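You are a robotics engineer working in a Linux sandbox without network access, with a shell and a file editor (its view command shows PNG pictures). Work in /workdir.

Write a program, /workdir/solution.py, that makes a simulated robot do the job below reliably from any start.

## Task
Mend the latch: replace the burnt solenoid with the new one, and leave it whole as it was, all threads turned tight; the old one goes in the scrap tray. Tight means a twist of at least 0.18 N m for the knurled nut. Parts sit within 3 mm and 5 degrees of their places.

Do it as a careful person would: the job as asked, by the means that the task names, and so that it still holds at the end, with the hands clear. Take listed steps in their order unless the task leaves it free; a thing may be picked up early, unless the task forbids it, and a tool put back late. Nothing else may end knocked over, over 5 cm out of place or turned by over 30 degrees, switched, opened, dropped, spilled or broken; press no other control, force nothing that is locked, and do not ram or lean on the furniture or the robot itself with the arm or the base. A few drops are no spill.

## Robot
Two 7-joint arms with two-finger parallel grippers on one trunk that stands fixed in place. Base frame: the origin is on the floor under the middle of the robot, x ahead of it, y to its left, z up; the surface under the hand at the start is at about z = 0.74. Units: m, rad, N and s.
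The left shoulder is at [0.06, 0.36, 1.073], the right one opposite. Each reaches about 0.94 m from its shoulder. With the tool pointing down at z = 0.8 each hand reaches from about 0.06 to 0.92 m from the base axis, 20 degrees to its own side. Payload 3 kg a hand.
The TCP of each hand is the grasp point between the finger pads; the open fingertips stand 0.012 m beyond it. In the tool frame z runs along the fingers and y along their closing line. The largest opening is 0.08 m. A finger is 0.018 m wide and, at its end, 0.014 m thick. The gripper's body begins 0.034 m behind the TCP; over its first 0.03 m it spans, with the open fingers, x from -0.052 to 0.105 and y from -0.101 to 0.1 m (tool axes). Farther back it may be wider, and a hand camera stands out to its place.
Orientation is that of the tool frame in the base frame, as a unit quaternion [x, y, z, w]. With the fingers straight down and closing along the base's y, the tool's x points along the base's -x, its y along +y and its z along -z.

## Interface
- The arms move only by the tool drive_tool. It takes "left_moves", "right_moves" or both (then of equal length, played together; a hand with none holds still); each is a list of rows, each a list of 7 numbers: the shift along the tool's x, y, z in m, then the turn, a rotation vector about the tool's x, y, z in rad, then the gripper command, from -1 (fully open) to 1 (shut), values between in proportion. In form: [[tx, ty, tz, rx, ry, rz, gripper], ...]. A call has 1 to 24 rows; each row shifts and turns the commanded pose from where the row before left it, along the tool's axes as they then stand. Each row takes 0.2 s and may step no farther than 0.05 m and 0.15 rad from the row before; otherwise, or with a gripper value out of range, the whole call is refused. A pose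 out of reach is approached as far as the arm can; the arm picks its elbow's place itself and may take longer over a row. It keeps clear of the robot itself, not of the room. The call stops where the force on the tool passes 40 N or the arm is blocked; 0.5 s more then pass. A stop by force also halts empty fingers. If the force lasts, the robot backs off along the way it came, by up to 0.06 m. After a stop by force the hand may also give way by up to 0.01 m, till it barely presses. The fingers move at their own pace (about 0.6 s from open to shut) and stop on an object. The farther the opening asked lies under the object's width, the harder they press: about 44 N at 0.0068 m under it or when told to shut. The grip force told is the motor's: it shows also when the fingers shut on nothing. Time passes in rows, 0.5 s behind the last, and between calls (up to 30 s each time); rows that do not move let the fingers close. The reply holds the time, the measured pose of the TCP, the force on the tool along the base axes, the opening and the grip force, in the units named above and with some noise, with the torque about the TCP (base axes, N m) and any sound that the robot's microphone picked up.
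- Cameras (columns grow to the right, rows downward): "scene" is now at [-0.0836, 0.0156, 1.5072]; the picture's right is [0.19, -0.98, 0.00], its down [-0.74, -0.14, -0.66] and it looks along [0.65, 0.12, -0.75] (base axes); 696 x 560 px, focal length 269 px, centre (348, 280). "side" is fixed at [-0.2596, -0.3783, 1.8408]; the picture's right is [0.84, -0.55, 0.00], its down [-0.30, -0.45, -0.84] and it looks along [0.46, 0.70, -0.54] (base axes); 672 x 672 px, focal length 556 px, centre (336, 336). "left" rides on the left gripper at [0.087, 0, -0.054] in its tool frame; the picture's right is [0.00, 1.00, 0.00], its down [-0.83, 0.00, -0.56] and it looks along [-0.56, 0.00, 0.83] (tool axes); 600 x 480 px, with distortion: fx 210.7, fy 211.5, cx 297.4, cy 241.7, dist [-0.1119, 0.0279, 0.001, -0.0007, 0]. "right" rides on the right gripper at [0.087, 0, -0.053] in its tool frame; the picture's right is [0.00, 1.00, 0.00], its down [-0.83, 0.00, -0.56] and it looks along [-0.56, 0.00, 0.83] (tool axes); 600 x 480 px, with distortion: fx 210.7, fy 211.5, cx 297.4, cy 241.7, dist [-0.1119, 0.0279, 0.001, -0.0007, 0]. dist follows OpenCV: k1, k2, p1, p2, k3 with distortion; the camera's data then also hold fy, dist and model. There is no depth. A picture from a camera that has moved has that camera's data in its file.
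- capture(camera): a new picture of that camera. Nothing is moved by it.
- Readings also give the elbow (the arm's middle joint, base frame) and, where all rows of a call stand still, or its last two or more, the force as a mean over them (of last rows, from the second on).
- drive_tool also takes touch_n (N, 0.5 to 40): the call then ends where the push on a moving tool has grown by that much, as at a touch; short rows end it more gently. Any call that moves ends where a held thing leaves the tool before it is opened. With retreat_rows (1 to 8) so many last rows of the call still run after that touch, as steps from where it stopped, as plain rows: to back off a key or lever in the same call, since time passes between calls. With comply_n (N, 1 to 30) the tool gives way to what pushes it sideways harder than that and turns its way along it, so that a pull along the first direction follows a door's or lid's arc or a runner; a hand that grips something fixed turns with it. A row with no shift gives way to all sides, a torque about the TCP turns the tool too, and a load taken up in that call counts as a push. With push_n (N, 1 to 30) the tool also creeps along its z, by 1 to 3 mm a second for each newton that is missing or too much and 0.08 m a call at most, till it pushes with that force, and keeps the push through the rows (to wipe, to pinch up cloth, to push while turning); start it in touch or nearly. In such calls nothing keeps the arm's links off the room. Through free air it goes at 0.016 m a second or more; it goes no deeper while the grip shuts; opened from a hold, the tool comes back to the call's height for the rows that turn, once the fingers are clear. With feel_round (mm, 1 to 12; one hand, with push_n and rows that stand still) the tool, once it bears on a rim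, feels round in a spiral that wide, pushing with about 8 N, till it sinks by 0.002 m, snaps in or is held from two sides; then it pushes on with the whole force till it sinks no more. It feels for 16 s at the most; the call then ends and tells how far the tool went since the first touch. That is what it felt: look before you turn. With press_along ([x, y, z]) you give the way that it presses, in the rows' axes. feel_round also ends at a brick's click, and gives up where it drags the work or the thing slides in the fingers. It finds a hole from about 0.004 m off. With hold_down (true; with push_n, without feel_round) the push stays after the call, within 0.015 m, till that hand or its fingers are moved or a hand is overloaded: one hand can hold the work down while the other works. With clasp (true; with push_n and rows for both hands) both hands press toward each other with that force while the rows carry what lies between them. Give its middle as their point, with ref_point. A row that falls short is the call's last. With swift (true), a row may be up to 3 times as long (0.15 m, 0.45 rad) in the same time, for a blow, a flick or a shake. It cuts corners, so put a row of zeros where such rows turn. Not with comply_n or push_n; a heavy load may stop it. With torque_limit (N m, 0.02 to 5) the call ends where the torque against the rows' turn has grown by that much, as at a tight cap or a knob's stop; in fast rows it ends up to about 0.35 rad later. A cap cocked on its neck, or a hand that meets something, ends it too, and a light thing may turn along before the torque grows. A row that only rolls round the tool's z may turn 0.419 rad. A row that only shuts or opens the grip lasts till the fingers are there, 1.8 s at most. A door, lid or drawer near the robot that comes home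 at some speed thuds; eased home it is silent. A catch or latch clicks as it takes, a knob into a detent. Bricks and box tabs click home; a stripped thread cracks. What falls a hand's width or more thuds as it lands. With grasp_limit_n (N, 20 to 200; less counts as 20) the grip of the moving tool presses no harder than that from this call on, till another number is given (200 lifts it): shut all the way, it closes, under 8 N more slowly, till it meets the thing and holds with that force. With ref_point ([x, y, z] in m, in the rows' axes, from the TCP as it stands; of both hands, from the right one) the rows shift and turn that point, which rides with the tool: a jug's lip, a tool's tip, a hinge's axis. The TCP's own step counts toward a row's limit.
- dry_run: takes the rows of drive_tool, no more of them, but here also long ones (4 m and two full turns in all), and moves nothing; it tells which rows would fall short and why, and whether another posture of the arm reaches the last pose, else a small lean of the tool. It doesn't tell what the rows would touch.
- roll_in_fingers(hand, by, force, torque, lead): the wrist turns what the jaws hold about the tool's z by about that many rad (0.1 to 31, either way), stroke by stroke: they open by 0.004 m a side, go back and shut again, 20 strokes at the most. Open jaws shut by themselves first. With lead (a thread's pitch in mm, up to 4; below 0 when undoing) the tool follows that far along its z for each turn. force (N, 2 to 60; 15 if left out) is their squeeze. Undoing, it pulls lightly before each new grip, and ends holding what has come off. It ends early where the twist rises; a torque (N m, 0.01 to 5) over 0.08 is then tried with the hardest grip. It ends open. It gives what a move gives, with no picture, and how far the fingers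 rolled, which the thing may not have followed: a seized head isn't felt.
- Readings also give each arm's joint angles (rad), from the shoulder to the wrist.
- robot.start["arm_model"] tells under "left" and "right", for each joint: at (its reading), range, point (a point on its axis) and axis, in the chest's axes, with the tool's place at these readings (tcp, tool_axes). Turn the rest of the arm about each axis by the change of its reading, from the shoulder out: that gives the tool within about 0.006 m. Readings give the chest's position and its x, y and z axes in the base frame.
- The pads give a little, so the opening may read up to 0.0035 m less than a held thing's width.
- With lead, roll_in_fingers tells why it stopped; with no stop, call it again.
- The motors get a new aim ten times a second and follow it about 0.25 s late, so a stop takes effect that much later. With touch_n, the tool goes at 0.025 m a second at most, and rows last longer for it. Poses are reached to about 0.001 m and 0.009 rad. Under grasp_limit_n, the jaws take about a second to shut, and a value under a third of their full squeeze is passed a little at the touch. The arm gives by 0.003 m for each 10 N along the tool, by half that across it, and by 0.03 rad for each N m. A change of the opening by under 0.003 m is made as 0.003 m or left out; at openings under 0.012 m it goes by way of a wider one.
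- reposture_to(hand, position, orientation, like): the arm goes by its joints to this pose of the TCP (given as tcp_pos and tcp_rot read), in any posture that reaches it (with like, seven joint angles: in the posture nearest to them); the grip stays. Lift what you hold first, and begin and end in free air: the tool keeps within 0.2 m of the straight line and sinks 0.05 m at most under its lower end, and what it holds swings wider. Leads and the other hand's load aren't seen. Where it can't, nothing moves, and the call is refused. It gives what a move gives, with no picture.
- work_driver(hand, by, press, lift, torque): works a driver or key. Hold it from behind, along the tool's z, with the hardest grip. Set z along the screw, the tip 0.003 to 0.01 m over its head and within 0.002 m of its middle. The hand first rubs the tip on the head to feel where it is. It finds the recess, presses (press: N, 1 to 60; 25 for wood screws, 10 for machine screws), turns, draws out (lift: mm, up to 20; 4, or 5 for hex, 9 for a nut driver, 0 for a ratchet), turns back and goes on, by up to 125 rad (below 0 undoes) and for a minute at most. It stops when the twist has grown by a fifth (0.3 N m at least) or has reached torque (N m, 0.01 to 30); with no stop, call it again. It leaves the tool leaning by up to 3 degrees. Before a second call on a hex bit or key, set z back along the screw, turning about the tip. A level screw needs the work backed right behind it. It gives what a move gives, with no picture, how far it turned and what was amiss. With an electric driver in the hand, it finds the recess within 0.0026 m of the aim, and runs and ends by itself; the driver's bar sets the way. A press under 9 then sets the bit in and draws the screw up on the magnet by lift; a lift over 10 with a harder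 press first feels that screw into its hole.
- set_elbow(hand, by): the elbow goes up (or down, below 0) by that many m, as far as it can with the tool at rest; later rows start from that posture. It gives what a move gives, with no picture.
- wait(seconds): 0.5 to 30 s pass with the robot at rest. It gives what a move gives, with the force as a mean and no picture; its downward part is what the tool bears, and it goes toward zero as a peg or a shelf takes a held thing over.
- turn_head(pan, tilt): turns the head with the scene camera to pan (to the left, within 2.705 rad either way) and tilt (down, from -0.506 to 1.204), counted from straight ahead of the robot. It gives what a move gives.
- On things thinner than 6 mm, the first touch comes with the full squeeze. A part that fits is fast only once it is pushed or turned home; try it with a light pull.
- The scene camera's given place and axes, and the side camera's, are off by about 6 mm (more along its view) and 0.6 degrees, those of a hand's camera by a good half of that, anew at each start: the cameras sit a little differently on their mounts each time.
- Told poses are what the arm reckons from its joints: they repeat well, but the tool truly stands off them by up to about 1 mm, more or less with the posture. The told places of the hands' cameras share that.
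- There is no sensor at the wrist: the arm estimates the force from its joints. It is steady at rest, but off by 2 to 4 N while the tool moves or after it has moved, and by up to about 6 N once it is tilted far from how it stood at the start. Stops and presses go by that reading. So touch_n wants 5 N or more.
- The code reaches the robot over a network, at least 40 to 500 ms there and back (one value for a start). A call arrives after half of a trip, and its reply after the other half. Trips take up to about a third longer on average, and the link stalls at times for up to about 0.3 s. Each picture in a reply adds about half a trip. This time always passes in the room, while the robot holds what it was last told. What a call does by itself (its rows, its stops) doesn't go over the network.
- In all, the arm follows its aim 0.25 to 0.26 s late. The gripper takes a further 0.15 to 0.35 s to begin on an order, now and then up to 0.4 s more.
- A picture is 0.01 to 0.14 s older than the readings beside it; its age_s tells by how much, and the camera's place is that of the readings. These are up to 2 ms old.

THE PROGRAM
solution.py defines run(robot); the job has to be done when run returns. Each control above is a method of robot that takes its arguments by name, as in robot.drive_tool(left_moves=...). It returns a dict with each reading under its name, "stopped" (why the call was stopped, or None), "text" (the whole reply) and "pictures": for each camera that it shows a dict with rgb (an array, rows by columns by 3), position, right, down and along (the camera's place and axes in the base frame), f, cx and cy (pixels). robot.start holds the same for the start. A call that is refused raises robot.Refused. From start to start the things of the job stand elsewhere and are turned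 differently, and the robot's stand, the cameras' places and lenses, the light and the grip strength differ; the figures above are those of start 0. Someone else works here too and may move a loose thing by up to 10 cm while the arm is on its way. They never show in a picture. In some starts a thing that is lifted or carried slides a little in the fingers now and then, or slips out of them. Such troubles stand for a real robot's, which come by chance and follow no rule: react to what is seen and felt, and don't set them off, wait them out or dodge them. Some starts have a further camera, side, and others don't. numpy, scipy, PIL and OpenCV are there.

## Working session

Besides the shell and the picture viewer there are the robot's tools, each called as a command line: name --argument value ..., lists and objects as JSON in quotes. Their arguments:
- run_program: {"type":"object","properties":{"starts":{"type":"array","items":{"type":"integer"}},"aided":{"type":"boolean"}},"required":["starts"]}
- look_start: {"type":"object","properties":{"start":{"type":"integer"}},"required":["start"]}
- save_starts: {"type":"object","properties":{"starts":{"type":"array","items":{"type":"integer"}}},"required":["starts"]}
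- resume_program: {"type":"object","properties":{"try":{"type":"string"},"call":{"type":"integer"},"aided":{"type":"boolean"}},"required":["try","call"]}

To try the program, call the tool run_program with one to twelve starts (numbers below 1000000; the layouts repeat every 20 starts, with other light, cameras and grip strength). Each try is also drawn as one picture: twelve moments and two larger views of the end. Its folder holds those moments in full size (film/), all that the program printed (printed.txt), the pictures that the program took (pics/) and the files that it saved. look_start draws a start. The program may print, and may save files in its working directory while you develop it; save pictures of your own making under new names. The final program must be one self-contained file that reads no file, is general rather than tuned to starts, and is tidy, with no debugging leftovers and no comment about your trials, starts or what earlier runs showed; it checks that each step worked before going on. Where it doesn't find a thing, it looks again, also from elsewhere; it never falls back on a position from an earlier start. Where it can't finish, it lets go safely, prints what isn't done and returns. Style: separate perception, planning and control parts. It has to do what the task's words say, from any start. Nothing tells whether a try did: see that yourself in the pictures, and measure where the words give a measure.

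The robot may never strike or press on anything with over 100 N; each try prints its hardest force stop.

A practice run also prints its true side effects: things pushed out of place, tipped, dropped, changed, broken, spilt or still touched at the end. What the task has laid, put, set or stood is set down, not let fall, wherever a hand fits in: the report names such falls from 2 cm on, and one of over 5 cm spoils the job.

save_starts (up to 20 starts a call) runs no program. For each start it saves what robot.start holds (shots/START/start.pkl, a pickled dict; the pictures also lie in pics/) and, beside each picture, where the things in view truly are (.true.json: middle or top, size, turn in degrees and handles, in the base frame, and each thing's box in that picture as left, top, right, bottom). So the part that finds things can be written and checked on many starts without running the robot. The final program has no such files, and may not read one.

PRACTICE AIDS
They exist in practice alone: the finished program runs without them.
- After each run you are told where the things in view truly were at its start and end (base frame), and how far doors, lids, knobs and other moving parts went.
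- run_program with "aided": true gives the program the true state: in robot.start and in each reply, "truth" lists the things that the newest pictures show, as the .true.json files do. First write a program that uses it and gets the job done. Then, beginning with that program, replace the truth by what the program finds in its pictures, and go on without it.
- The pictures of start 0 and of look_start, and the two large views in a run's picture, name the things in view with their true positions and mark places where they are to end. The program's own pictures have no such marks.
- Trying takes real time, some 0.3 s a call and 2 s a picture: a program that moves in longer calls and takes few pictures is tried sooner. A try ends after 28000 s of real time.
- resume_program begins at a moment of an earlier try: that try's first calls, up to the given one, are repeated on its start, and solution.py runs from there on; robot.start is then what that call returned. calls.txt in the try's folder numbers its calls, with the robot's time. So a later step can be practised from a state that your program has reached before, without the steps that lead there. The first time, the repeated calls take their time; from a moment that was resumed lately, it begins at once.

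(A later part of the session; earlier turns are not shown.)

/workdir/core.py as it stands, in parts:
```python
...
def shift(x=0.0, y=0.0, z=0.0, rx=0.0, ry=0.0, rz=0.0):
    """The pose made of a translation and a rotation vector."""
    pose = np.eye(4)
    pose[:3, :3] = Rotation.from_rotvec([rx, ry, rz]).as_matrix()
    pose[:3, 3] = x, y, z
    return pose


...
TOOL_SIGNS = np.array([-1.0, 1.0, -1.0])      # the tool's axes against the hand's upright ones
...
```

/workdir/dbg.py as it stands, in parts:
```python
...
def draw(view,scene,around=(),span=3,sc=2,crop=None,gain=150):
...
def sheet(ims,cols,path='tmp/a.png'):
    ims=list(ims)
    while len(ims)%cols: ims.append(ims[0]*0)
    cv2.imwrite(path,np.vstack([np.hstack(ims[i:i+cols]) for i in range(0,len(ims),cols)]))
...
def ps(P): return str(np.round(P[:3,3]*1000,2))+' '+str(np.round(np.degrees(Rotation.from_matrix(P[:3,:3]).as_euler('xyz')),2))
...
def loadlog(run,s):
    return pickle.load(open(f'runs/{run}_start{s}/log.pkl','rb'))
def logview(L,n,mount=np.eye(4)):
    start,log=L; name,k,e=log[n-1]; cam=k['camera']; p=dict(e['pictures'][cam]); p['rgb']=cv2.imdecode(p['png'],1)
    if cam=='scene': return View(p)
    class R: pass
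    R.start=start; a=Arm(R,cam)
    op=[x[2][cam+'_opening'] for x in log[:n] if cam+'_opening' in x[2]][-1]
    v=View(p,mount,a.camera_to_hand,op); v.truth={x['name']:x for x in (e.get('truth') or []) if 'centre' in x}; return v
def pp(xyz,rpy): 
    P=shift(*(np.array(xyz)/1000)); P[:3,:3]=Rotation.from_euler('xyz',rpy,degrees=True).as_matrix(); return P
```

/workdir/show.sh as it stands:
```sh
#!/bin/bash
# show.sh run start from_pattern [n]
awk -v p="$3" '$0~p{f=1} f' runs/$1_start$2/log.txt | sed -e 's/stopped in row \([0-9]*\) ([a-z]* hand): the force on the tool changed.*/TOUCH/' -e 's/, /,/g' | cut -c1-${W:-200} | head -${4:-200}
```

```bash
cd /workdir && cat > v.py <<'EOF'
# v.py run start cols scale n1 n2 ...
import sys
from dbg import *
L=loadlog(sys.argv[1],int(sys.argv[2])); sc=float(sys.argv[4])
ims=[]
for n in sys.argv[5:]:
    v=logview(L,int(n)); v.hides=[]; im=draw(v,[],sc=1); im=cv2.resize(im,(int(600*sc),int(480*sc)),interpolation=cv2.INTER_CUBIC if sc>1 else cv2.INTER_AREA); cv2.putText(im,n,(5,20),0,0.7,(0,255,255),2); ims.append(im)
sheet(ims,int(sys.argv[3]))
EOF
python3 v.py 016 2 3 0.8 78 80 83 85 87 110; cat runs/016_start2/printed.txt | head -5; sed -n 70,78p runs/016_start2/calls.txt | cut -c1-200
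```

```text
the right hand did not arrive (stopped in row 8 (right hand): the held thing left the tool; the commanded pose is now the measured one); trying again
the cover does not stay in its place; trying again
the cover does not stay in its place; trying again
the cover does not stay in its place; trying again
the cover does not stay in its place; trying again
70 144.8 s drive_tool
71 147.5 s drive_tool
72 149.6 s drive_tool
73 152.4 s drive_tool
74 155.6 s drive_tool
75 157.1 s drive_tool
76 158.4 s drive_tool
77 159.8 s drive_tool
78 160.2 s capture
```

View /workdir/tmp/a.png

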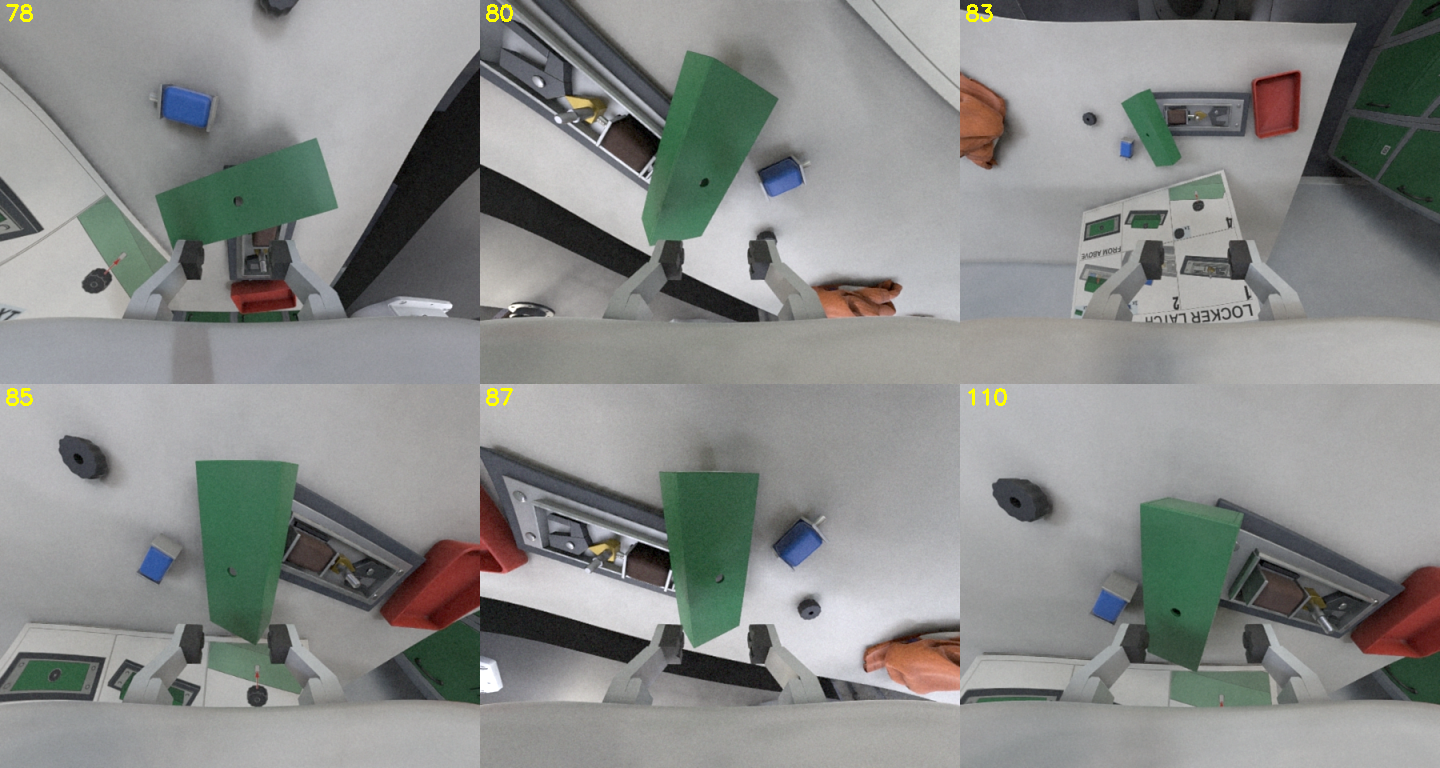

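```bash
cd /workdir && python3 - <<'EOF'
from dbg import *
L=loadlog('016',2)
n,k,e=L[1][73]
P=pp([399.6,50.7,823.3],[0,0,89.6])
for r in k['right_moves']:
    P=P@shift(*(np.array(r[:6])*np.tile(TOOL_SIGNS,2))); print(ps(P),r[6])
print(e['text'])
print([x for x in e['truth'] if 'cover' in x['name']])
EOF
```

```text
[399.6  50.7 832.4] [ 0.   0.  89.6] 1.0
[404.19  33.06 832.4 ] [ 0.    0.   89.59] 1.0
[408.78  15.41 832.4 ] [ 0.    0.   89.58] 1.0
[413.37  -2.23 832.4 ] [ 0.    0.   89.57] 1.0
[417.97 -19.87 832.4 ] [ 0.    0.   89.56] 1.0
[422.56 -37.52 832.4 ] [ 0.    0.   89.55] 1.0
[424.85 -46.34 823.9 ] [ 0.    0.   89.55] 1.0
[427.15 -55.16 815.4 ] [ 0.    0.   89.54] 1.0
[431.74 -72.8  815.4 ] [ 0.    0.   89.53] 1.0
[436.33 -90.45 815.4 ] [ 0.    0.   89.52] 1.0
[ 440.92 -108.09  815.4 ] [ 0.    0.   89.51] 1.0
[ 445.52 -125.73  806.1 ] [ 0.   0.  89.5] 1.0
[ 450.11 -143.38  806.1 ] [ 0.    0.   89.49] 1.0
[ 454.7  -161.02  806.1 ] [ 0.    0.   89.48] 1.0
[ 459.29 -178.66  806.1 ] [ 0.    0.   89.47] 1.0
[ 463.88 -196.31  806.1 ] [ 0.    0.   89.46] 1.0
[ 468.47 -213.95  806.1 ] [ 0.    0.   89.45] 1.0
[ 473.06 -231.59  806.1 ] [ 0.    0.   89.44] 1.0
[ 477.66 -249.24  806.1 ] [ 0.    0.   89.43] 1.0
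[ 477.66 -249.24  786.1 ] [ 0.    0.   89.43] 1.0
t: 155.6
left_tcp_pos: [0.3609, 0.3996, 1.0807]
left_tcp_rot: [0.0, 1.0, 0.002, 0.0]
left_ft_force: [2.4, -0.8, -1.2]
left_ft_torque: [0.08, 0.16, 0.07]
left_opening: 0.08
left_finger_force: 0.1
left_joint angles: [-0.021, -0.813, -0.096, 2.752, -0.079, 1.201, -0.059]
left_elbow: [-0.1129, 0.3641, 1.35]
right_tcp_pos: [0.4264, -0.0513, 0.8193]
right_tcp_rot: [-0.706, 0.708, 0.001, -0.002]
right_ft_force: [2.0, 2.0, 1.5]
right_ft_torque: [-0.28, 0.13, 0.14]
right_opening: 0.0285
right_finger_force: 0.1
right_joint angles: [0.127, 0.347, 0.513, 2.445, -0.415, 0.428, -0.572]
right_elbow: [0.2291, -0.2969, 1.346]
right joints allow a turn about the tool's z of: [3.665, -3.491]
chest position: [-0.0001, -0.0002, 1.0731]
chest axes: [[1.0, 0.0, 0.0001], [0.0, 1.0, 0.0], [-0.0001, 0.0, 1.0]]
head pan, tilt: [0.183, 0.983]
stopped in row 8 (right hand): the held thing left the tool; the commanded pose is now the measured one
[{'name': 'latch cover', 'centre': [0.423, -0.034, 0.777], 'size': [0.136, 0.052, 0.032], 'yaw': -159.0, 'tilt': 32, 'foot_top_z': [0.75, 0.805]}]
```

run_program --starts '[0]' --aided true

```text
start 0: the program ran to its end; ended at 732 s after 320 calls; force stops 1, the hardest at 40 N; side effects: none; picture: runs/017_start0/film.png
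truly, at the start (base frame, m): solenoid middle [0.657, 0.021, 0.752], turned -125.0 degrees; latch cover middle [0.548, 0.051, 0.769], turned -90.0 degrees; knurled nut middle [0.548, 0.051, 0.793], turned -90.0 degrees; scrap tray top [0.577, 0.231, 0.744], turned -4.0 degrees; leaflet middle [0.946, -0.013, 0.873], turned -91.0 degrees; scrap tray middle [0.577, 0.231, 0.752], turned -4.0 degrees; orange t-shirt middle [0.547, -0.456, 0.763], its own corners (two of the hem, then the upper outer ends) [[0.458, -0.476, 0.742], [0.528, -0.535, 0.755], [0.602, -0.544, 0.751], [0.512, -0.355, 0.741]], the middle of its top edge [0.654, -0.489, 0.754], 24% lying open
truly, at the end (base frame, m): solenoid middle [0.548, 0.019, 0.765], turned -90.0 degrees; latch cover middle [0.548, 0.051, 0.769], turned -90.0 degrees; knurled nut middle [0.548, 0.051, 0.793], turned 167.0 degrees; burnt solenoid middle [0.57, 0.223, 0.756], turned 51.0 degrees; scrap tray top [0.577, 0.231, 0.744], turned -4.0 degrees; orange t-shirt middle [0.547, -0.456, 0.763], its own corners (two of the hem, then the upper outer ends) [[0.458, -0.476, 0.742], [0.528, -0.535, 0.755], [0.602, -0.544, 0.751], [0.512, -0.355, 0.741]], the middle of its top edge [0.654, -0.489, 0.754], 24% lying open; scrap tray middle [0.577, 0.231, 0.752], turned -4.0 degrees
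the left hand did not arrive (stopped in row 6 (left hand): the held thing left the tool; the commanded pose is now the measured one); trying again
the nut does not come tight; trying again
The latch is mended, and the burnt solenoid lies in the scrap tray.
```

```bash
cd /workdir; ./show.sh 017 0 '>> install' 260
```

```text
>> install new solenoid
>> locate new solenoid
#145 t251.7 drive l 8  [0.3594,0.4005,1.0802] [0.1,0.1,-0.1] F [2.0,0.6,0.5] Tz -0.08 o 0.0376 0.1  
#146 t255.5 drive r 16  [0.6868,0.0725,0.8273] [-0.1,0.1,59.7] F [0.0,3.5,1.1] Tz 0.01 o 0.0659 0.1  
#147 capture right
     fit blue [655.4,18.6,740.0][0.0,0.0,60.0] -> [653.7,17.6,740.0][0.0,0.0,54.6] sup 0.90
     colour_share new solenoid 1.00
     fit blue [653.6,17.4,740.0][0.0,0.0,52.5] -> [653.7,17.6,740.0][0.0,0.0,54.6] sup 0.92
     plunger_signs [0.003 0.087]
>> pick new solenoid
     choose_grasp right [0.0,0.0,-24.0][0.0,0.0,0.0] 0.042 True
#148 t257.2 drive r 1  [0.6866,0.0716,0.8275] [0.1,0.1,59.7] F [-0.6,3.6,0.4] Tz 0.03 o 0.0418 0.1  
#149 t258.5 drive r 3  [0.6535,0.0166,0.7952] [-0.3,0.2,54.7] F [0.1,2.8,-0.9] Tz 0.12 o 0.0418 0.0  
#150 capture right
     fit blue [653.7,17.6,740.0][0.0,0.0,54.6] -> [653.8,17.8,740.0][0.0,0.0,54.8] sup 1.00
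     colour_share new solenoid 1.00
     fit blue [658.6,24.1,740.0][0.0,0.0,52.5] -> [653.9,17.8,740.0][0.0,0.0,54.8] sup 1.00
     plunger_signs [0.017   nan]
#151 t259.7 drive r 2  [0.6539,0.0184,0.7951] [0.2,-0.2,54.7] F [1.4,0.6,-2.3] Tz -0.11 o 0.0418 0.0  
#152 t260.9 drive r 2  [0.6546,0.0177,0.7959] [0.1,0.2,54.7] F [-1.1,2.5,-0.1] Tz 0.13 o 0.0418 0.0  
#153 t262.9 drive r 7 {'touch_n': 8.0} [0.6541,0.0175,0.764] [0.0,0.3,54.7] F [-0.3,1.3,-0.6] Tz 0.17 o 0.0418 0.0  
#154 t264.0 drive r 1 {'grasp_limit_n': 40} [0.654,0.0175,0.7639] [0.0,0.3,54.7] F [-0.2,0.9,-0.5] Tz 0.18 o 0.0232 43.6  
#155 capture right
     fit blue [654.5,17.8,740.1][0.1,0.2,54.6] -> [653.9,17.6,740.1][0.1,0.2,54.8] sup 0.97
     in_fingers {'resting': True} [-0.5,0.4,-24.0][0.0,0.0,0.2]
     fit blue [653.9,17.6,740.1][0.1,0.2,54.8] -> [651.7,15.3,742.0][0.1,1.1,54.9] sup 1.00
     in_fingers {} [-3.7,0.9,-22.1][0.0,0.9,0.3]
#156 t265.2 drive r 2  [0.6538,0.0169,0.7713] [0.2,0.3,54.7] F [1.6,1.7,-1.2] Tz -0.13 o 0.0232 44.1  
      TRUTH {'solenoi': ([0.657,0.021,0.759],-125.0,0)}
>> insert
#157 t268.4 drive r 13  [0.5475,0.0138,0.7946] [-0.0,0.2,89.5] F [-0.7,2.7,-2.3] Tz 0.13 o 0.0232 43.8  
      TRUTH {'solenoi': ([0.548,0.019,0.782],-90.0,0)}
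#158 capture right
     fit blue [547.6,10.8,772.9][0.1,1.1,89.8] -> [547.4,11.0,773.1][0.1,0.4,89.8] sup 0.97
     in_fingers {} [-3.4,1.0,-22.0][0.0,0.2,0.4]
#159 t270.2 drive r 5 {'touch_n': 8.0} [0.5473,0.0142,0.7771] [-0.0,0.2,89.5] F [0.9,1.3,-0.5] Tz -0.03 o 0.0232 43.6  TOUCH
      TRUTH {'solenoi': ([0.548,0.019,0.765],-90.0,0)}
#160 t271.4 drive r 1  [0.5472,0.0142,0.7771] [-0.0,0.2,89.5] F [1.1,1.5,-0.7] Tz -0.05 o 0.0383 0.0  
#161 t272.4 drive r 2  [0.5474,0.0141,0.8032] [-0.0,0.2,89.5] F [-0.5,1.6,-0.8] Tz -0.01 o 0.0383 0.0  
>> locate new solenoid
#162 t273.6 drive r 3  [0.5471,0.0762,0.8418] [-0.0,0.2,89.5] F [0.0,2.5,-0.8] Tz -0.01 o 0.0383 0.0  
#163 capture right
     fit blue [547.2,13.5,752.5][0.0,0.0,89.8] -> [546.3,14.1,752.8][0.0,0.0,88.6] sup 0.67
     colour_share new solenoid 1.00
     sits True
>> install cover
>> locate cover
#164 t276.0 drive r 8  [0.6679,-0.1289,0.837] [0.1,0.1,89.6] F [-1.1,1.4,0.3] Tz 0.03 o 0.0383 0.1  
#165 capture right
     fit green [667.3,-148.5,740.0][0.0,0.0,89.8] -> [667.2,-148.6,740.0][0.0,0.0,89.4] sup 1.00
     colour_share cover 0.98
     fit green [667.2,-146.8,740.0][0.0,0.0,90.0] -> [667.2,-148.6,740.0][0.0,0.0,89.4] sup 1.00
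>> pick cover
     choose_grasp right [0.0,0.0,-24.0][0.0,0.0,0.0] 0.08 True
#166 t277.9 drive r 1  [0.6677,-0.1285,0.8372] [0.1,0.1,89.7] F [-1.3,2.7,0.9] Tz 0.02 o 0.0796 0.1  
#167 t278.8 drive r 2  [0.6671,-0.1487,0.8042] [0.1,0.2,89.2] F [1.6,2.5,0.6] Tz 0.17 o 0.0796 0.0  
#168 capture right
     fit green [667.2,-148.6,740.0][0.0,0.0,89.4] -> [667.1,-148.1,740.0][0.0,0.0,89.4] sup 0.99
     colour_share cover 0.98
     fit green [667.1,-146.7,740.0][0.0,0.0,90.0] -> [667.1,-148.1,740.0][0.0,0.0,89.4] sup 0.99
#169 t280.0 drive r 2  [0.6673,-0.148,0.8045] [0.2,-0.1,89.6] F [-0.1,1.7,-0.9] Tz -0.1 o 0.0796 0.0  
#170 t281.0 drive r 2  [0.6671,-0.1482,0.8035] [0.2,-0.1,89.6] F [-0.1,3.0,0.0] Tz 0.02 o 0.0796 0.0  
#171 t283.4 drive r 9 {'touch_n': 8.0} [0.6672,-0.1479,0.7642] [0.2,-0.1,89.6] F [-0.4,2.4,2.2] Tz -0.05 o 0.0796 0.0  
#172 t285.3 drive r 1 {'grasp_limit_n': 35} [0.6671,-0.1479,0.7641] [-0.3,-0.2,89.6] F [-0.4,2.0,0.0] Tz -0.08 o 0.0518 35.1  
#173 capture right
     fit green [668.1,-147.1,740.3][-0.2,-0.1,89.6] -> [667.3,-148.4,740.3][-0.2,-0.1,89.5] sup 0.98
     in_fingers {'resting': True} [-1.3,0.8,-24.0][0.0,0.0,-0.1]
     fit green [667.3,-148.4,740.3][-0.2,-0.1,89.5] -> [667.4,-148.4,740.1][-0.2,0.2,89.5] sup 1.00
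     in_fingers {} [-1.3,0.7,-24.2][-0.0,0.4,-0.1]
#174 t286.5 drive r 2  [0.6672,-0.1479,0.7723] [-0.3,-0.2,89.6] F [0.3,3.1,-2.1] Tz -0.06 o 0.0518 34.6  
      TRUTH {'latch c': ([0.668,-0.149,0.765],-90.0,0)}
>> insert
#175 t290.9 drive r 19  [0.5481,0.0525,0.825] [-0.2,-0.1,90.0] F [-1.8,1.7,-1.5] Tz 0.02 o 0.0518 34.5  
      TRUTH {'latch c': ([0.549,0.051,0.817],-90.0,0)}
#176 capture right
     fit green [548.2,52.0,801.0][-0.2,0.3,89.9] -> [548.2,52.1,801.1][-0.2,-0.0,89.8] sup 0.90
     in_fingers {} [-1.3,0.7,-24.0][-0.0,0.0,-0.2]
#177 t292.0 drive r 2  [0.5481,0.0526,0.8256] [0.2,0.0,90.0] F [-1.9,2.4,-1.1] Tz 0.02 o 0.0518 34.8  
      TRUTH {'latch c': ([0.549,0.051,0.818],-90.0,1)}
#178 t295.0 drive r 11 {'touch_n': 8.0} [0.548,0.0528,0.7771] [0.0,0.0,90.0] F [0.1,1.4,-0.1] Tz 0.07 o 0.0518 34.6  TOUCH
      TRUTH {'latch c': ([0.548,0.052,0.769],-90.0,0)}
#179 t296.4 drive r 1  [0.548,0.0527,0.7771] [0.0,0.0,90.0] F [0.7,1.9,-0.6] Tz 0.07 o 0.0659 0.1  
      TRUTH {'latch c': ([0.548,0.051,0.769],-90.0,0)}
#180 t297.5 drive r 2  [0.5472,0.0532,0.8124] [-0.2,0.0,90.0] F [0.2,1.1,0.4] Tz 0.02 o 0.0659 0.1  
>> locate cover
#181 t298.5 drive r 2  [0.5472,0.072,0.8504] [-0.2,0.0,90.0] F [-0.8,2.4,-1.2] Tz 0.04 o 0.0659 0.0  
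#182 capture right
     fit green [547.3,51.5,752.5][0.0,0.0,89.8] -> [547.8,51.7,753.1][0.0,0.0,89.8] sup 1.00
     colour_share cover 0.98
     sits True
>> refit_nut
>> locate nut
#183 t300.2 drive r 4  [0.5467,-0.0394,0.8211] [-0.1,-0.1,90.0] F [-2.7,3.0,0.4] Tz 0.06 o 0.0659 0.0  
#184 capture right
     fit black [547.3,-108.5,740.0][0.0,0.0,89.8] -> [546.8,-108.1,740.0][0.0,0.0,89.8] sup 1.00
     colour_share nut 1.00
     fit black [547.2,-108.0,740.0][0.0,0.0,0.0] -> [546.8,-108.1,740.0][0.0,0.0,0.0] sup 1.00
     fit black [581.0,270.8,740.0][0.0,0.0,0.0] -> [571.4,271.2,740.0][0.0,0.0,0.0] sup 0.17
     fit black [425.6,316.7,740.0][0.0,0.0,0.0] -> [432.4,314.2,740.0][0.0,0.0,0.0] sup 0.75
>> pick nut
     choose_grasp right [0.0,0.0,-14.5][0.0,0.0,30.0] 0.042 True
#185 t301.8 drive r 1  [0.5468,-0.0394,0.821] [0.0,0.0,90.0] F [-2.6,3.0,0.4] Tz 0.07 o 0.0421 0.1  
#186 t303.6 drive r 6  [0.5464,-0.1081,0.7885] [0.0,-0.2,59.8] F [-0.9,3.5,-0.9] Tz 0.05 o 0.0421 0.1  
#187 capture right
     fit black [546.8,-108.1,740.0][0.0,0.0,89.8] -> [546.7,-108.2,740.0][0.0,0.0,89.8] sup 0.93
     colour_share nut 1.00
     fit black [545.1,-109.7,740.0][0.0,0.0,0.0] -> [546.7,-108.2,740.0][0.0,0.0,0.0] sup 0.90
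     fit black [614.1,-79.8,740.0][0.0,0.0,0.0] -> [614.1,-79.8,740.0][0.0,0.0,0.0] sup 0.00
     fit black [511.2,-24.8,740.0][0.0,0.0,0.0] -> [512.8,-24.9,740.0][0.0,0.0,0.0] sup 0.31
#188 t304.8 drive r 2  [0.5464,-0.1085,0.788] [0.0,0.3,59.8] F [-0.1,2.8,0.0] Tz 0.05 o 0.0421 0.0  
#189 t305.7 drive r 2  [0.5465,-0.1084,0.788] [0.0,0.3,59.8] F [-0.2,2.9,0.1] Tz 0.04 o 0.0421 0.1  
#190 t307.7 drive r 7 {'touch_n': 8.0} [0.5467,-0.1077,0.754] [-0.0,0.4,59.7] F [-0.2,2.5,0.3] Tz 0.0 o 0.0421 0.0  
#191 t309.4 drive r 1 {'grasp_limit_n': 40} [0.5469,-0.1075,0.754] [-0.1,0.2,59.7] F [1.2,1.3,0.0] Tz 0.03 o 0.0241 44.4  
      TRUTH {'knurled': ([0.547,-0.108,0.748],45.0,0)}
#192 capture right
     fit black [547.4,-107.0,739.8][0.1,0.3,89.8] -> [547.2,-106.3,739.8][0.1,0.3,89.8] sup 1.00
     in_fingers {'resting': True} [0.5,0.5,-14.5][0.0,0.0,30.0]
     fit black [547.2,-106.3,739.8][0.1,0.3,89.8] -> [547.5,-105.7,739.3][0.1,0.4,89.8] sup 1.00
     in_fingers {} [1.2,0.5,-15.0][0.0,0.1,30.0]
#193 t310.5 drive r 2  [0.5471,-0.1077,0.7617] [-0.1,0.2,59.7] F [-0.9,1.0,-0.4] Tz 0.13 o 0.0241 43.7  
      TRUTH {'knurled': ([0.547,-0.108,0.756],45.0,0)}
>> insert
#194 t313.9 drive r 14  [0.5475,-0.0206,0.8107] [0.1,-0.1,151.6] F [-1.5,0.4,-1.6] Tz 0.14 o 0.0241 44.4  
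      TRUTH {'knurled': ([0.548,-0.021,0.805],137.0,0)}
#195 t317.1 drive r 13  [0.5482,0.0524,0.8154] [0.0,-0.3,-131.3] F [0.0,1.6,0.9] Tz 0.15 o 0.0241 44.3  
      TRUTH {'knurled': ([0.549,0.053,0.81],-146.0,0)}
#196 capture right
     fit black [547.2,52.4,800.8][0.0,-0.3,-131.4] -> [546.3,51.5,800.1][0.0,-0.7,-131.4] sup 0.90
     in_fingers {} [2.4,0.4,-15.6][-0.0,-0.3,0.0]
#197 t318.2 drive r 2  [0.5478,0.0538,0.8167] [-0.0,0.3,-131.4] F [-0.9,3.3,-1.5] Tz 0.02 o 0.0241 43.8  
      TRUTH {'knurled': ([0.548,0.054,0.811],-146.0,0)}
#198 t319.1 drive r 2  [0.5477,0.0529,0.8167] [-0.0,0.3,-131.3] F [0.2,3.6,-1.0] Tz 0.04 o 0.0241 43.7  
      TRUTH {'knurled': ([0.549,0.053,0.811],-146.0,0)}
#199 t320.5 drive r 4 {'touch_n': 8.0} [0.5484,0.0523,0.8075] [-0.0,0.3,-131.4] F [0.7,3.6,0.3] Tz 0.23 o 0.0241 44.0  TOUCH
      TRUTH {'knurled': ([0.549,0.052,0.802],-146.0,0)}
#200 t321.8 drive r 2 {'touch_n': 12} [0.5487,0.0532,0.8077] [-0.0,0.3,-131.4] F [-0.1,1.7,0.6] Tz -0.05 o 0.0241 44.0  TOUCH
      TRUTH {'knurled': ([0.549,0.053,0.802],-146.0,0)}
#201 t328.4 drive r 4 {'push_n': 9,'feel_round': 3} [0.547,0.0506,0.8048] [0.0,0.4,-131.3] F [0.8,3.3,-0.8] Tz 0.07 o 0.0241 44.0  stopped in row 4 (right hand): it sank and bears again,or is held fro
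      TRUTH {'knurled': ([0.548,0.051,0.799],-146.0,0)}
>> screw_on
#202 t331.6 drive r 13 {'push_n': 6,'torque_limit': 0.25} [0.5475,0.0515,0.8039] [-0.4,-0.6,84.9] F [2.3,3.6,3.9] Tz -0.06 o 0.0241 44.3  
      TRUTH {'knurled': ([0.548,0.051,0.799],70.0,0)}
#203 t337.1 drive r 13 {'push_n': 6,'torque_limit': 0.25} [0.5477,0.0505,0.8035] [0.6,-0.1,-58.9] F [0.7,1.2,2.8] Tz 0.07 o 0.0241 44.0  
      TRUTH {'knurled': ([0.548,0.051,0.798],-74.0,0)}
#204 t338.1 drive r 2  [0.5477,0.0505,0.8035] [0.7,-0.0,-58.8] F [4.0,4.2,-4.0] Tz 0.05 o 0.0241 44.0  
#205 t338.9 drive r 1  [0.5477,0.0505,0.8035] [0.7,-0.0,-58.8] F [1.1,1.5,3.3] Tz 0.05 o 0.0241 44.2  
#206 t340.4 drive r 1  [0.5477,0.0504,0.8034] [0.5,0.0,-58.8] F [0.3,1.8,-2.8] Tz 0.07 o 0.0421 0.0  
#207 t343.9 drive r 14  [0.5464,0.0516,0.8002] [-0.0,-0.1,-139.1] F [1.0,1.9,0.6] Tz 0.06 o 0.0421 0.0  
#208 t345.8 drive r 1 {'grasp_limit_n': 40} [0.5471,0.0507,0.8004] [-0.0,-0.1,-139.4] F [0.1,1.6,0.6] Tz 0.03 o 0.0247 44.1  
#209 t348.7 drive r 12 {'torque_limit': 0.2} [0.548,0.0502,0.7994] [0.1,0.2,-50.1] F [4.3,0.7,-0.4] Tz 0.08 o 0.0247 43.7  
      TRUTH {'knurled': ([0.548,0.051,0.797],16.0,0)}
#210 t349.7 drive r 1  [0.5464,0.0512,0.8004] [0.1,0.0,-49.6] F [1.1,2.9,-2.9] Tz -0.02 o 0.0416 0.0  
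#211 t352.9 drive r 13  [0.5467,0.0513,0.8] [-0.1,0.0,-138.9] F [-0.9,3.7,0.5] Tz -0.06 o 0.0416 0.1  
#212 t354.5 drive r 1 {'grasp_limit_n': 40} [0.5472,0.0511,0.7995] [0.0,0.0,-139.5] F [0.7,0.2,0.7] Tz 0.04 o 0.0247 44.6  
#213 t357.5 drive r 12 {'torque_limit': 0.2} [0.5477,0.0507,0.7985] [0.0,0.0,-49.4] F [2.4,1.9,1.2] Tz 0.05 o 0.0245 44.0  
      TRUTH {'knurled': ([0.548,0.051,0.797],107.0,0)}
#214 t358.9 drive r 1  [0.5482,0.0512,0.7986] [-0.1,-0.0,-49.2] F [-0.5,0.8,-0.9] Tz -0.07 o 0.0425 0.0  stopped in row 1 (right hand): the force on the tool passed its limit at 40 N (the readings are
#215 t362.1 drive r 13  [0.5466,0.0512,0.803] [0.0,0.4,-139.3] F [-0.3,3.2,0.4] Tz -0.03 o 0.0418 0.1  
#216 t363.8 drive r 1 {'grasp_limit_n': 40} [0.5471,0.0507,0.803] [0.0,0.4,-140.0] F [1.1,1.5,0.3] Tz 0.06 o 0.0247 44.2  
#217 t366.7 drive r 12 {'torque_limit': 0.2} [0.5478,0.0503,0.8019] [-0.0,-0.3,-50.3] F [1.9,1.1,0.4] Tz -0.03 o 0.0245 44.1  
      TRUTH {'knurled': ([0.548,0.051,0.796],-163.0,0)}
#218 t367.7 drive r 1  [0.547,0.0515,0.8029] [0.2,0.4,-49.8] F [0.5,0.7,-0.1] Tz 0.04 o 0.0425 0.1  
#219 t370.9 drive r 13  [0.5469,0.0517,0.8023] [-0.0,0.3,-139.7] F [0.6,1.1,0.1] Tz -0.11 o 0.0425 0.1  
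#220 t372.6 drive r 1 {'grasp_limit_n': 40} [0.5478,0.0515,0.8018] [0.1,0.3,-139.7] F [2.0,3.1,-1.4] Tz 0.02 o 0.0245 43.6  
      TRUTH {'knurled': ([0.548,0.051,0.796],-162.0,0)}
#221 t376.3 drive r 12 {'torque_limit': 0.2} [0.5473,0.0511,0.801] [0.0,0.0,-50.1] F [0.0,3.1,-2.3] Tz -0.01 o 0.0245 44.6  
      TRUTH {'knurled': ([0.548,0.051,0.795],-72.0,0)}
#222 t378.2 drive r 1  [0.5473,0.0513,0.8018] [0.0,0.0,-50.1] F [-0.1,2.3,1.0] Tz 0.09 o 0.0425 0.1  
#223 t381.4 drive r 13  [0.547,0.0511,0.8009] [0.2,0.4,-139.5] F [0.2,2.8,0.4] Tz 0.0 o 0.0425 0.1  
#224 t383.1 drive r 1 {'grasp_limit_n': 40} [0.5474,0.0509,0.8009] [0.1,-0.0,-139.7] F [-0.8,0.3,0.3] Tz -0.08 o 0.0245 43.9  
#225 t384.7 drive r 12 {'torque_limit': 0.2} [0.5474,0.0511,0.8007] [-0.0,0.1,160.5] F [0.7,1.3,-0.4] Tz 0.11 o 0.0245 43.6  stopped in row 4 (right hand): the torque grew by the amount asked; the com
      TRUTH {'knurled': ([0.548,0.051,0.795],-131.0,0)}
#226 t385.7 drive r 1  [0.5474,0.0512,0.8008] [-0.0,0.1,160.5] F [0.6,2.2,-0.4] Tz 0.12 o 0.0425 0.0  
#227 t387.1 drive r 4  [0.5473,0.0514,0.8005] [-0.0,-0.1,-139.7] F [-0.9,1.7,-0.3] Tz 0.07 o 0.0425 0.0  
#228 t388.7 drive r 1 {'grasp_limit_n': 40} [0.5476,0.0512,0.8006] [0.3,0.0,-139.7] F [1.3,2.2,-0.7] Tz 0.05 o 0.0245 44.2  
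#229 t391.7 drive r 12 {'torque_limit': 0.2} [0.5475,0.0511,0.7997] [0.0,-0.1,-50.2] F [1.2,-3.5,1.4] Tz 0.02 o 0.0243 44.2  
      TRUTH {'knurled': ([0.548,0.051,0.794],-41.0,0)}
#230 t392.9 drive r 1  [0.5473,0.052,0.8008] [0.0,-0.1,-49.7] F [0.9,0.7,1.9] Tz 0.0 o 0.0423 0.1  
#231 t396.0 drive r 13  [0.5469,0.0521,0.8001] [0.1,0.1,-139.6] F [-0.4,-0.3,0.5] Tz 0.02 o 0.0423 0.0  
#232 t397.7 drive r 1 {'grasp_limit_n': 40} [0.5475,0.0513,0.7999] [0.3,0.1,-139.9] F [1.4,0.5,-0.5] Tz -0.01 o 0.0245 44.5  
      TRUTH {'knurled': ([0.548,0.051,0.794],-40.0,0)}
#233 t401.4 drive r 12 {'torque_limit': 0.2} [0.5474,0.0507,0.7989] [-0.1,-0.0,-50.2] F [4.0,0.2,-0.2] Tz 0.02 o 0.0241 43.8  
      TRUTH {'knurled': ([0.548,0.051,0.793],52.0,0)}
#234 t402.4 drive r 1  [0.5475,0.0517,0.8002] [-0.1,-0.0,-49.9] F [-0.7,1.5,-0.9] Tz -0.03 o 0.0421 0.0  
#235 t405.6 drive r 13  [0.5475,0.0517,0.7995] [0.4,-0.0,-139.4] F [0.1,2.8,-0.8] Tz -0.01 o 0.0421 0.1  
#236 t407.2 drive r 1 {'grasp_limit_n': 40} [0.5475,0.0513,0.7993] [0.4,-0.0,-139.8] F [-0.3,3.0,1.2] Tz -0.1 o 0.0241 43.5  
#237 t409.2 drive r 24 {'torque_limit': 0.2} [0.5476,0.0512,0.7991] [0.2,0.1,-176.2] F [0.8,-0.1,1.6] Tz 0.15 o 0.0241 44.0  stopped in row 4 (right hand): the torque grew by the amount asked; the com
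      TRUTH {'knurled': ([0.548,0.051,0.793],16.0,0)}
#238 t410.4 drive r 1  [0.5475,0.0512,0.7991] [0.2,0.1,-176.2] F [0.3,1.5,0.7] Tz 0.11 o 0.0421 0.0  
#239 t411.9 drive r 5  [0.5467,0.0522,0.7991] [-0.1,0.1,113.7] F [-0.8,1.5,-0.5] Tz 0.0 o 0.0421 0.1  
#240 t414.0 drive r 1 {'grasp_limit_n': 40} [0.5472,0.0516,0.7996] [-0.2,0.0,113.9] F [-0.6,-2.2,2.8] Tz -0.03 o 0.0245 44.1  
#241 t439.3 roll_ r  {'hand': 'right','by': 6,'force': 30,'torque': 0.3,'lead': 1.0} [0.5473,0.0509,0.7987] [0.0,0.0,77.1] F [0.2,1.8,-1.2] Tz 0.33 o 0.0383 0.1 3.56 the twist at the wrist rose to the
      TRUTH {'knurled': ([0.548,0.051,0.793],-177.0,0)}
#242 t484.5 roll_ r  {'hand': 'right','by': 6,'force': 30,'torque': 0.3,'lead': 1.0} [0.5473,0.05,0.7984] [0.0,-0.2,72.4] F [0.4,1.6,0.1] Tz 0.15 o 0.0383 0.0 3.072 the twist at the wrist rose to the 
      TRUTH {'knurled': ([0.548,0.051,0.793],179.0,0)}
#243 t517.1 roll_ r  {'hand': 'right','by': 6,'force': 30,'torque': 0.3,'lead': 1.0} [0.5474,0.0516,0.7997] [0.0,-0.5,89.1] F [-0.5,1.8,-0.7] Tz 0.21 o 0.038 0.0 6.004 
      TRUTH {'knurled': ([0.548,0.051,0.793],177.0,0)}
#244 t539.7 roll_ r  {'hand': 'right','by': 6,'force': 30,'torque': 0.3,'lead': 1.0} [0.5482,0.0487,0.8007] [0.1,0.2,-74.6] F [-0.1,3.5,1.6] Tz 0.12 o 0.0394 0.0 6.004 
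      TRUTH {'knurled': ([0.548,0.051,0.793],176.0,0)}
!! screw_on the nut does not come tight
!! refit_nut the nut does not come tight
>> let_go
#245 t540.8 drive r 1  [0.5482,0.0487,0.8007] [0.1,0.2,-74.6] F [-0.1,3.4,1.5] Tz 0.13 o 0.0515 0.1  
#246 t542.2 drive r 4  [0.548,0.0484,0.8395] [0.1,0.2,-74.6] F [-0.2,0.8,-0.3] Tz -0.02 o 0.0515 0.0  
>> refit_nut
>> locate nut
#247 t543.1 drive r 1  [0.5479,0.0484,0.8395] [0.1,0.2,-74.6] F [-0.2,0.8,-0.3] Tz -0.04 o 0.0425 0.1  
#248 t547.6 drive r 19  [0.5477,0.0503,0.8343] [0.1,0.1,77.1] F [-0.7,1.8,-1.1] Tz 0.02 o 0.0425 0.1  
#249 t551.9 drive r 19  [0.5474,0.0523,0.829] [-0.2,-0.1,-131.2] F [-1.6,1.8,-0.8] Tz -0.09 o 0.0425 0.1  
#250 t552.9 drive r 2  [0.5475,0.0512,0.8294] [-0.1,0.0,-131.5] F [0.1,1.6,-0.5] Tz 0.15 o 0.0425 0.0  
#251 t553.9 drive r 2  [0.5475,0.0512,0.8294] [-0.1,0.0,-131.0] F [-0.7,3.0,0.4] Tz 0.15 o 0.0425 0.0  
#252 t555.4 drive r 5 {'touch_n': 8.0} [0.5473,0.0518,0.8041] [-0.0,-0.1,-131.0] F [-1.1,2.0,1.5] Tz 0.15 o 0.0425 0.1  
#253 t557.1 drive r 1 {'grasp_limit_n': 40} [0.5477,0.0514,0.8042] [0.0,0.0,-131.1] F [-1.1,1.3,1.8] Tz 0.14 o 0.0243 44.1  
>> screw_on
#254 t558.1 drive r 13 {'push_n': 6,'torque_limit': 0.25} [0.5475,0.0512,0.8041] [0.0,0.1,-139.8] F [0.7,3.9,-0.9] Tz -0.09 o 0.0241 43.5  stopped in row 3 (right hand): the torque grew by the amount 
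      TRUTH {'knurled': ([0.548,0.051,0.793],175.0,0)}
#255 t559.0 drive r 2  [0.5475,0.0512,0.8041] [0.0,0.0,-139.5] F [0.6,3.2,-7.2] Tz -0.13 o 0.0239 43.9  
#256 t559.8 drive r 1  [0.5475,0.0512,0.8041] [0.0,0.1,-139.5] F [-1.2,2.7,-1.1] Tz 0.14 o 0.0239 44.5  
#257 t560.8 drive r 1  [0.5476,0.0513,0.8043] [0.0,0.1,-139.5] F [-0.5,2.8,-1.0] Tz 0.07 o 0.0419 0.0  
#258 t561.7 drive r 2  [0.5475,0.0512,0.8041] [0.0,0.1,-139.5] F [-0.5,2.9,-1.0] Tz 0.08 o 0.0419 0.2  
#259 t563.4 drive r 1 {'grasp_limit_n': 40} [0.5476,0.0512,0.8047] [0.0,0.0,-139.4] F [0.2,1.7,0.8] Tz 0.26 o 0.0239 44.1  
#260 t564.2 drive r 12 {'torque_limit': 0.2} [0.5477,0.0512,0.8047] [-0.1,0.1,-143.2] F [-0.5,2.9,0.8] Tz 0.09 o 0.0241 44.2  stopped in row 2 (right hand): the torque grew by the amount asked; the co
      TRUTH {'knurled': ([0.548,0.051,0.793],171.0,0)}
#261 t565.4 drive r 1  [0.5478,0.0513,0.8047] [0.0,0.1,-143.2] F [-1.3,1.7,0.8] Tz 0.14 o 0.0419 0.1  
#262 t566.4 drive r 2  [0.5476,0.0515,0.8048] [0.0,0.1,-139.4] F [0.4,2.9,-0.3] Tz 0.02 o 0.0419 0.2  
#263 t568.0 drive r 1 {'grasp_limit_n': 40} [0.5477,0.0513,0.8048] [-0.1,0.0,-139.8] F [1.4,1.9,0.6] Tz -0.21 o 0.0241 44.7  
#264 t568.9 drive r 12 {'torque_limit': 0.2} [0.5477,0.0512,0.8047] [-0.0,0.3,-143.0] F [1.0,1.1,1.4] Tz 0.19 o 0.0241 43.8  stopped in row 2 (right hand): the torque grew by the amount asked; the com
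#265 t570.0 drive r 1  [0.5478,0.0512,0.8047] [-0.0,0.3,-143.0] F [2.5,1.7,-0.3] Tz 0.18 o 0.0419 0.1  
#266 t571.0 drive r 2  [0.5475,0.0515,0.8049] [-0.0,0.3,-139.8] F [0.5,2.8,-0.8] Tz -0.05 o 0.0419 0.0  
#267 t572.7 drive r 1 {'grasp_limit_n': 40} [0.5477,0.0513,0.8048] [-0.1,0.1,-140.0] F [-0.2,2.0,0.4] Tz 0.04 o 0.0241 44.4  
#268 t573.6 drive r 12 {'torque_limit': 0.2} [0.5479,0.0514,0.8046] [-0.2,0.2,-144.4] F [-1.2,1.6,-1.9] Tz 0.19 o 0.0241 43.9  stopped in row 2 (right hand): the torque grew by the amount asked; the c
      TRUTH {'knurled': ([0.548,0.051,0.793],170.0,0)}
#269 t574.7 drive r 1  [0.5479,0.0514,0.8046] [-0.2,0.2,-144.4] F [-1.4,0.9,-2.4] Tz 0.17 o 0.0419 0.1  
#270 t575.7 drive r 2  [0.5468,0.0515,0.8049] [0.1,0.1,-139.8] F [0.1,3.0,-0.3] Tz -0.09 o 0.0419 0.0  
#271 t577.4 drive r 1 {'grasp_limit_n': 40} [0.5472,0.051,0.8047] [0.3,0.0,-139.9] F [1.0,0.5,0.4] Tz -0.01 o 0.0241 44.1  
#272 t578.2 drive r 12 {'torque_limit': 0.2} [0.5472,0.051,0.8046] [0.0,0.0,-144.5] F [0.4,1.7,0.3] Tz -0.04 o 0.0241 44.0  stopped in row 2 (right hand): the torque grew by the amount asked; the comm
      TRUTH {'knurled': ([0.548,0.051,0.793],169.0,0)}
#273 t579.4 drive r 1  [0.5475,0.051,0.8049] [0.0,0.0,-144.0] F [0.3,1.2,0.4] Tz 0.01 o 0.0421 0.0  
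      TRUTH {'knurled': ([0.548,0.051,0.793],170.0,0)}
#274 t580.4 drive r 2  [0.5471,0.0519,0.8049] [0.1,-0.0,-139.4] F [-1.2,3.8,-2.2] Tz -0.03 o 0.0421 0.0  
#275 t582.0 drive r 1 {'grasp_limit_n': 40} [0.5478,0.0513,0.8049] [0.0,0.0,-139.5] F [0.8,2.3,-1.0] Tz -0.11 o 0.0241 44.0  
#276 t583.0 drive r 12 {'torque_limit': 0.2} [0.5478,0.0513,0.8048] [0.0,0.1,-145.4] F [1.1,4.9,-0.6] Tz 0.45 o 0.0241 43.8  stopped in row 2 (right hand): the torque grew by the amount asked; the com
      TRUTH {'knurled': ([0.548,0.051,0.793],169.0,0)}
#277 t584.1 drive r 1  [0.5478,0.0513,0.8048] [0.0,0.0,-146.0] F [2.5,4.1,-0.9] Tz 0.22 o 0.0419 0.1  
#278 t585.1 drive r 2  [0.5476,0.0517,0.8051] [0.0,0.1,-140.3] F [-1.1,2.6,-0.7] Tz 0.02 o 0.0419 0.1  
#279 t586.8 drive r 1 {'grasp_limit_n': 40} [0.5478,0.0514,0.805] [0.0,0.0,-140.5] F [-0.8,1.8,0.0] Tz -0.1 o 0.0241 44.1  
#280 t587.6 drive r 12 {'torque_limit': 0.2} [0.5474,0.051,0.8049] [0.0,0.0,-144.4] F [-1.4,1.6,-1.1] Tz -0.17 o 0.0241 44.3  stopped in row 2 (right hand): the torque grew by the amount asked; the co
#281 t588.8 drive r 1  [0.5475,0.051,0.8049] [0.0,0.0,-143.9] F [-0.2,2.3,-1.1] Tz -0.06 o 0.0421 0.0  
#282 t589.8 drive r 2  [0.548,0.0516,0.805] [0.0,0.0,-139.1] F [1.3,2.3,-1.2] Tz -0.1 o 0.0421 0.0  
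#283 t591.6 drive r 1 {'grasp_limit_n': 40} [0.5481,0.0516,0.805] [0.0,0.0,-139.4] F [1.8,2.1,-0.7] Tz -0.05 o 0.0241 43.6  
#284 t592.5 drive r 12 {'torque_limit': 0.2} [0.5482,0.0515,0.8048] [-0.1,0.0,-144.6] F [0.4,3.0,-2.0] Tz 0.07 o 0.0241 43.4  stopped in row 2 (right hand): the torque grew by the amount asked; the co
#285 t593.6 drive r 1  [0.5482,0.0516,0.8049] [-0.1,0.0,-144.6] F [0.3,1.2,-2.0] Tz 0.11 o 0.0419 0.0  
#286 t594.6 drive r 2  [0.5473,0.0516,0.8053] [0.0,0.1,-139.7] F [0.1,1.2,0.4] Tz 0.16 o 0.0419 0.1  
#287 t596.3 drive r 1 {'grasp_limit_n': 40} [0.5477,0.0513,0.8048] [0.0,0.0,-139.8] F [1.5,1.5,-0.3] Tz -0.09 o 0.0241 44.2  
#288 t597.2 drive r 12 {'torque_limit': 0.2} [0.5476,0.0512,0.8046] [-0.1,0.1,-146.6] F [2.1,2.6,-0.1] Tz 0.11 o 0.0241 43.9  stopped in row 2 (right hand): the torque grew by the amount asked; the co
#289 t598.4 drive r 1  [0.5476,0.0512,0.8046] [-0.1,0.0,-147.1] F [2.3,2.2,-0.1] Tz -0.09 o 0.0419 0.1  
#290 t599.3 drive r 2  [0.5476,0.0514,0.805] [0.0,0.1,-140.1] F [-0.4,3.5,2.9] Tz 0.0 o 0.0419 0.0  
#291 t601.0 drive r 1 {'grasp_limit_n': 40} [0.5477,0.0513,0.8051] [0.0,0.1,-140.2] F [0.5,2.9,2.6] Tz -0.14 o 0.0241 43.5  
#292 t601.9 drive r 12 {'torque_limit': 0.2} [0.5476,0.0512,0.8049] [0.0,0.1,-146.0] F [0.3,2.8,-1.3] Tz -0.18 o 0.0241 43.9  stopped in row 2 (right hand): the torque grew by the amount asked; the co
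#293 t602.9 drive r 1  [0.5476,0.0512,0.805] [0.0,0.1,-145.4] F [-0.1,3.4,-1.2] Tz 0.03 o 0.0419 0.1  
```

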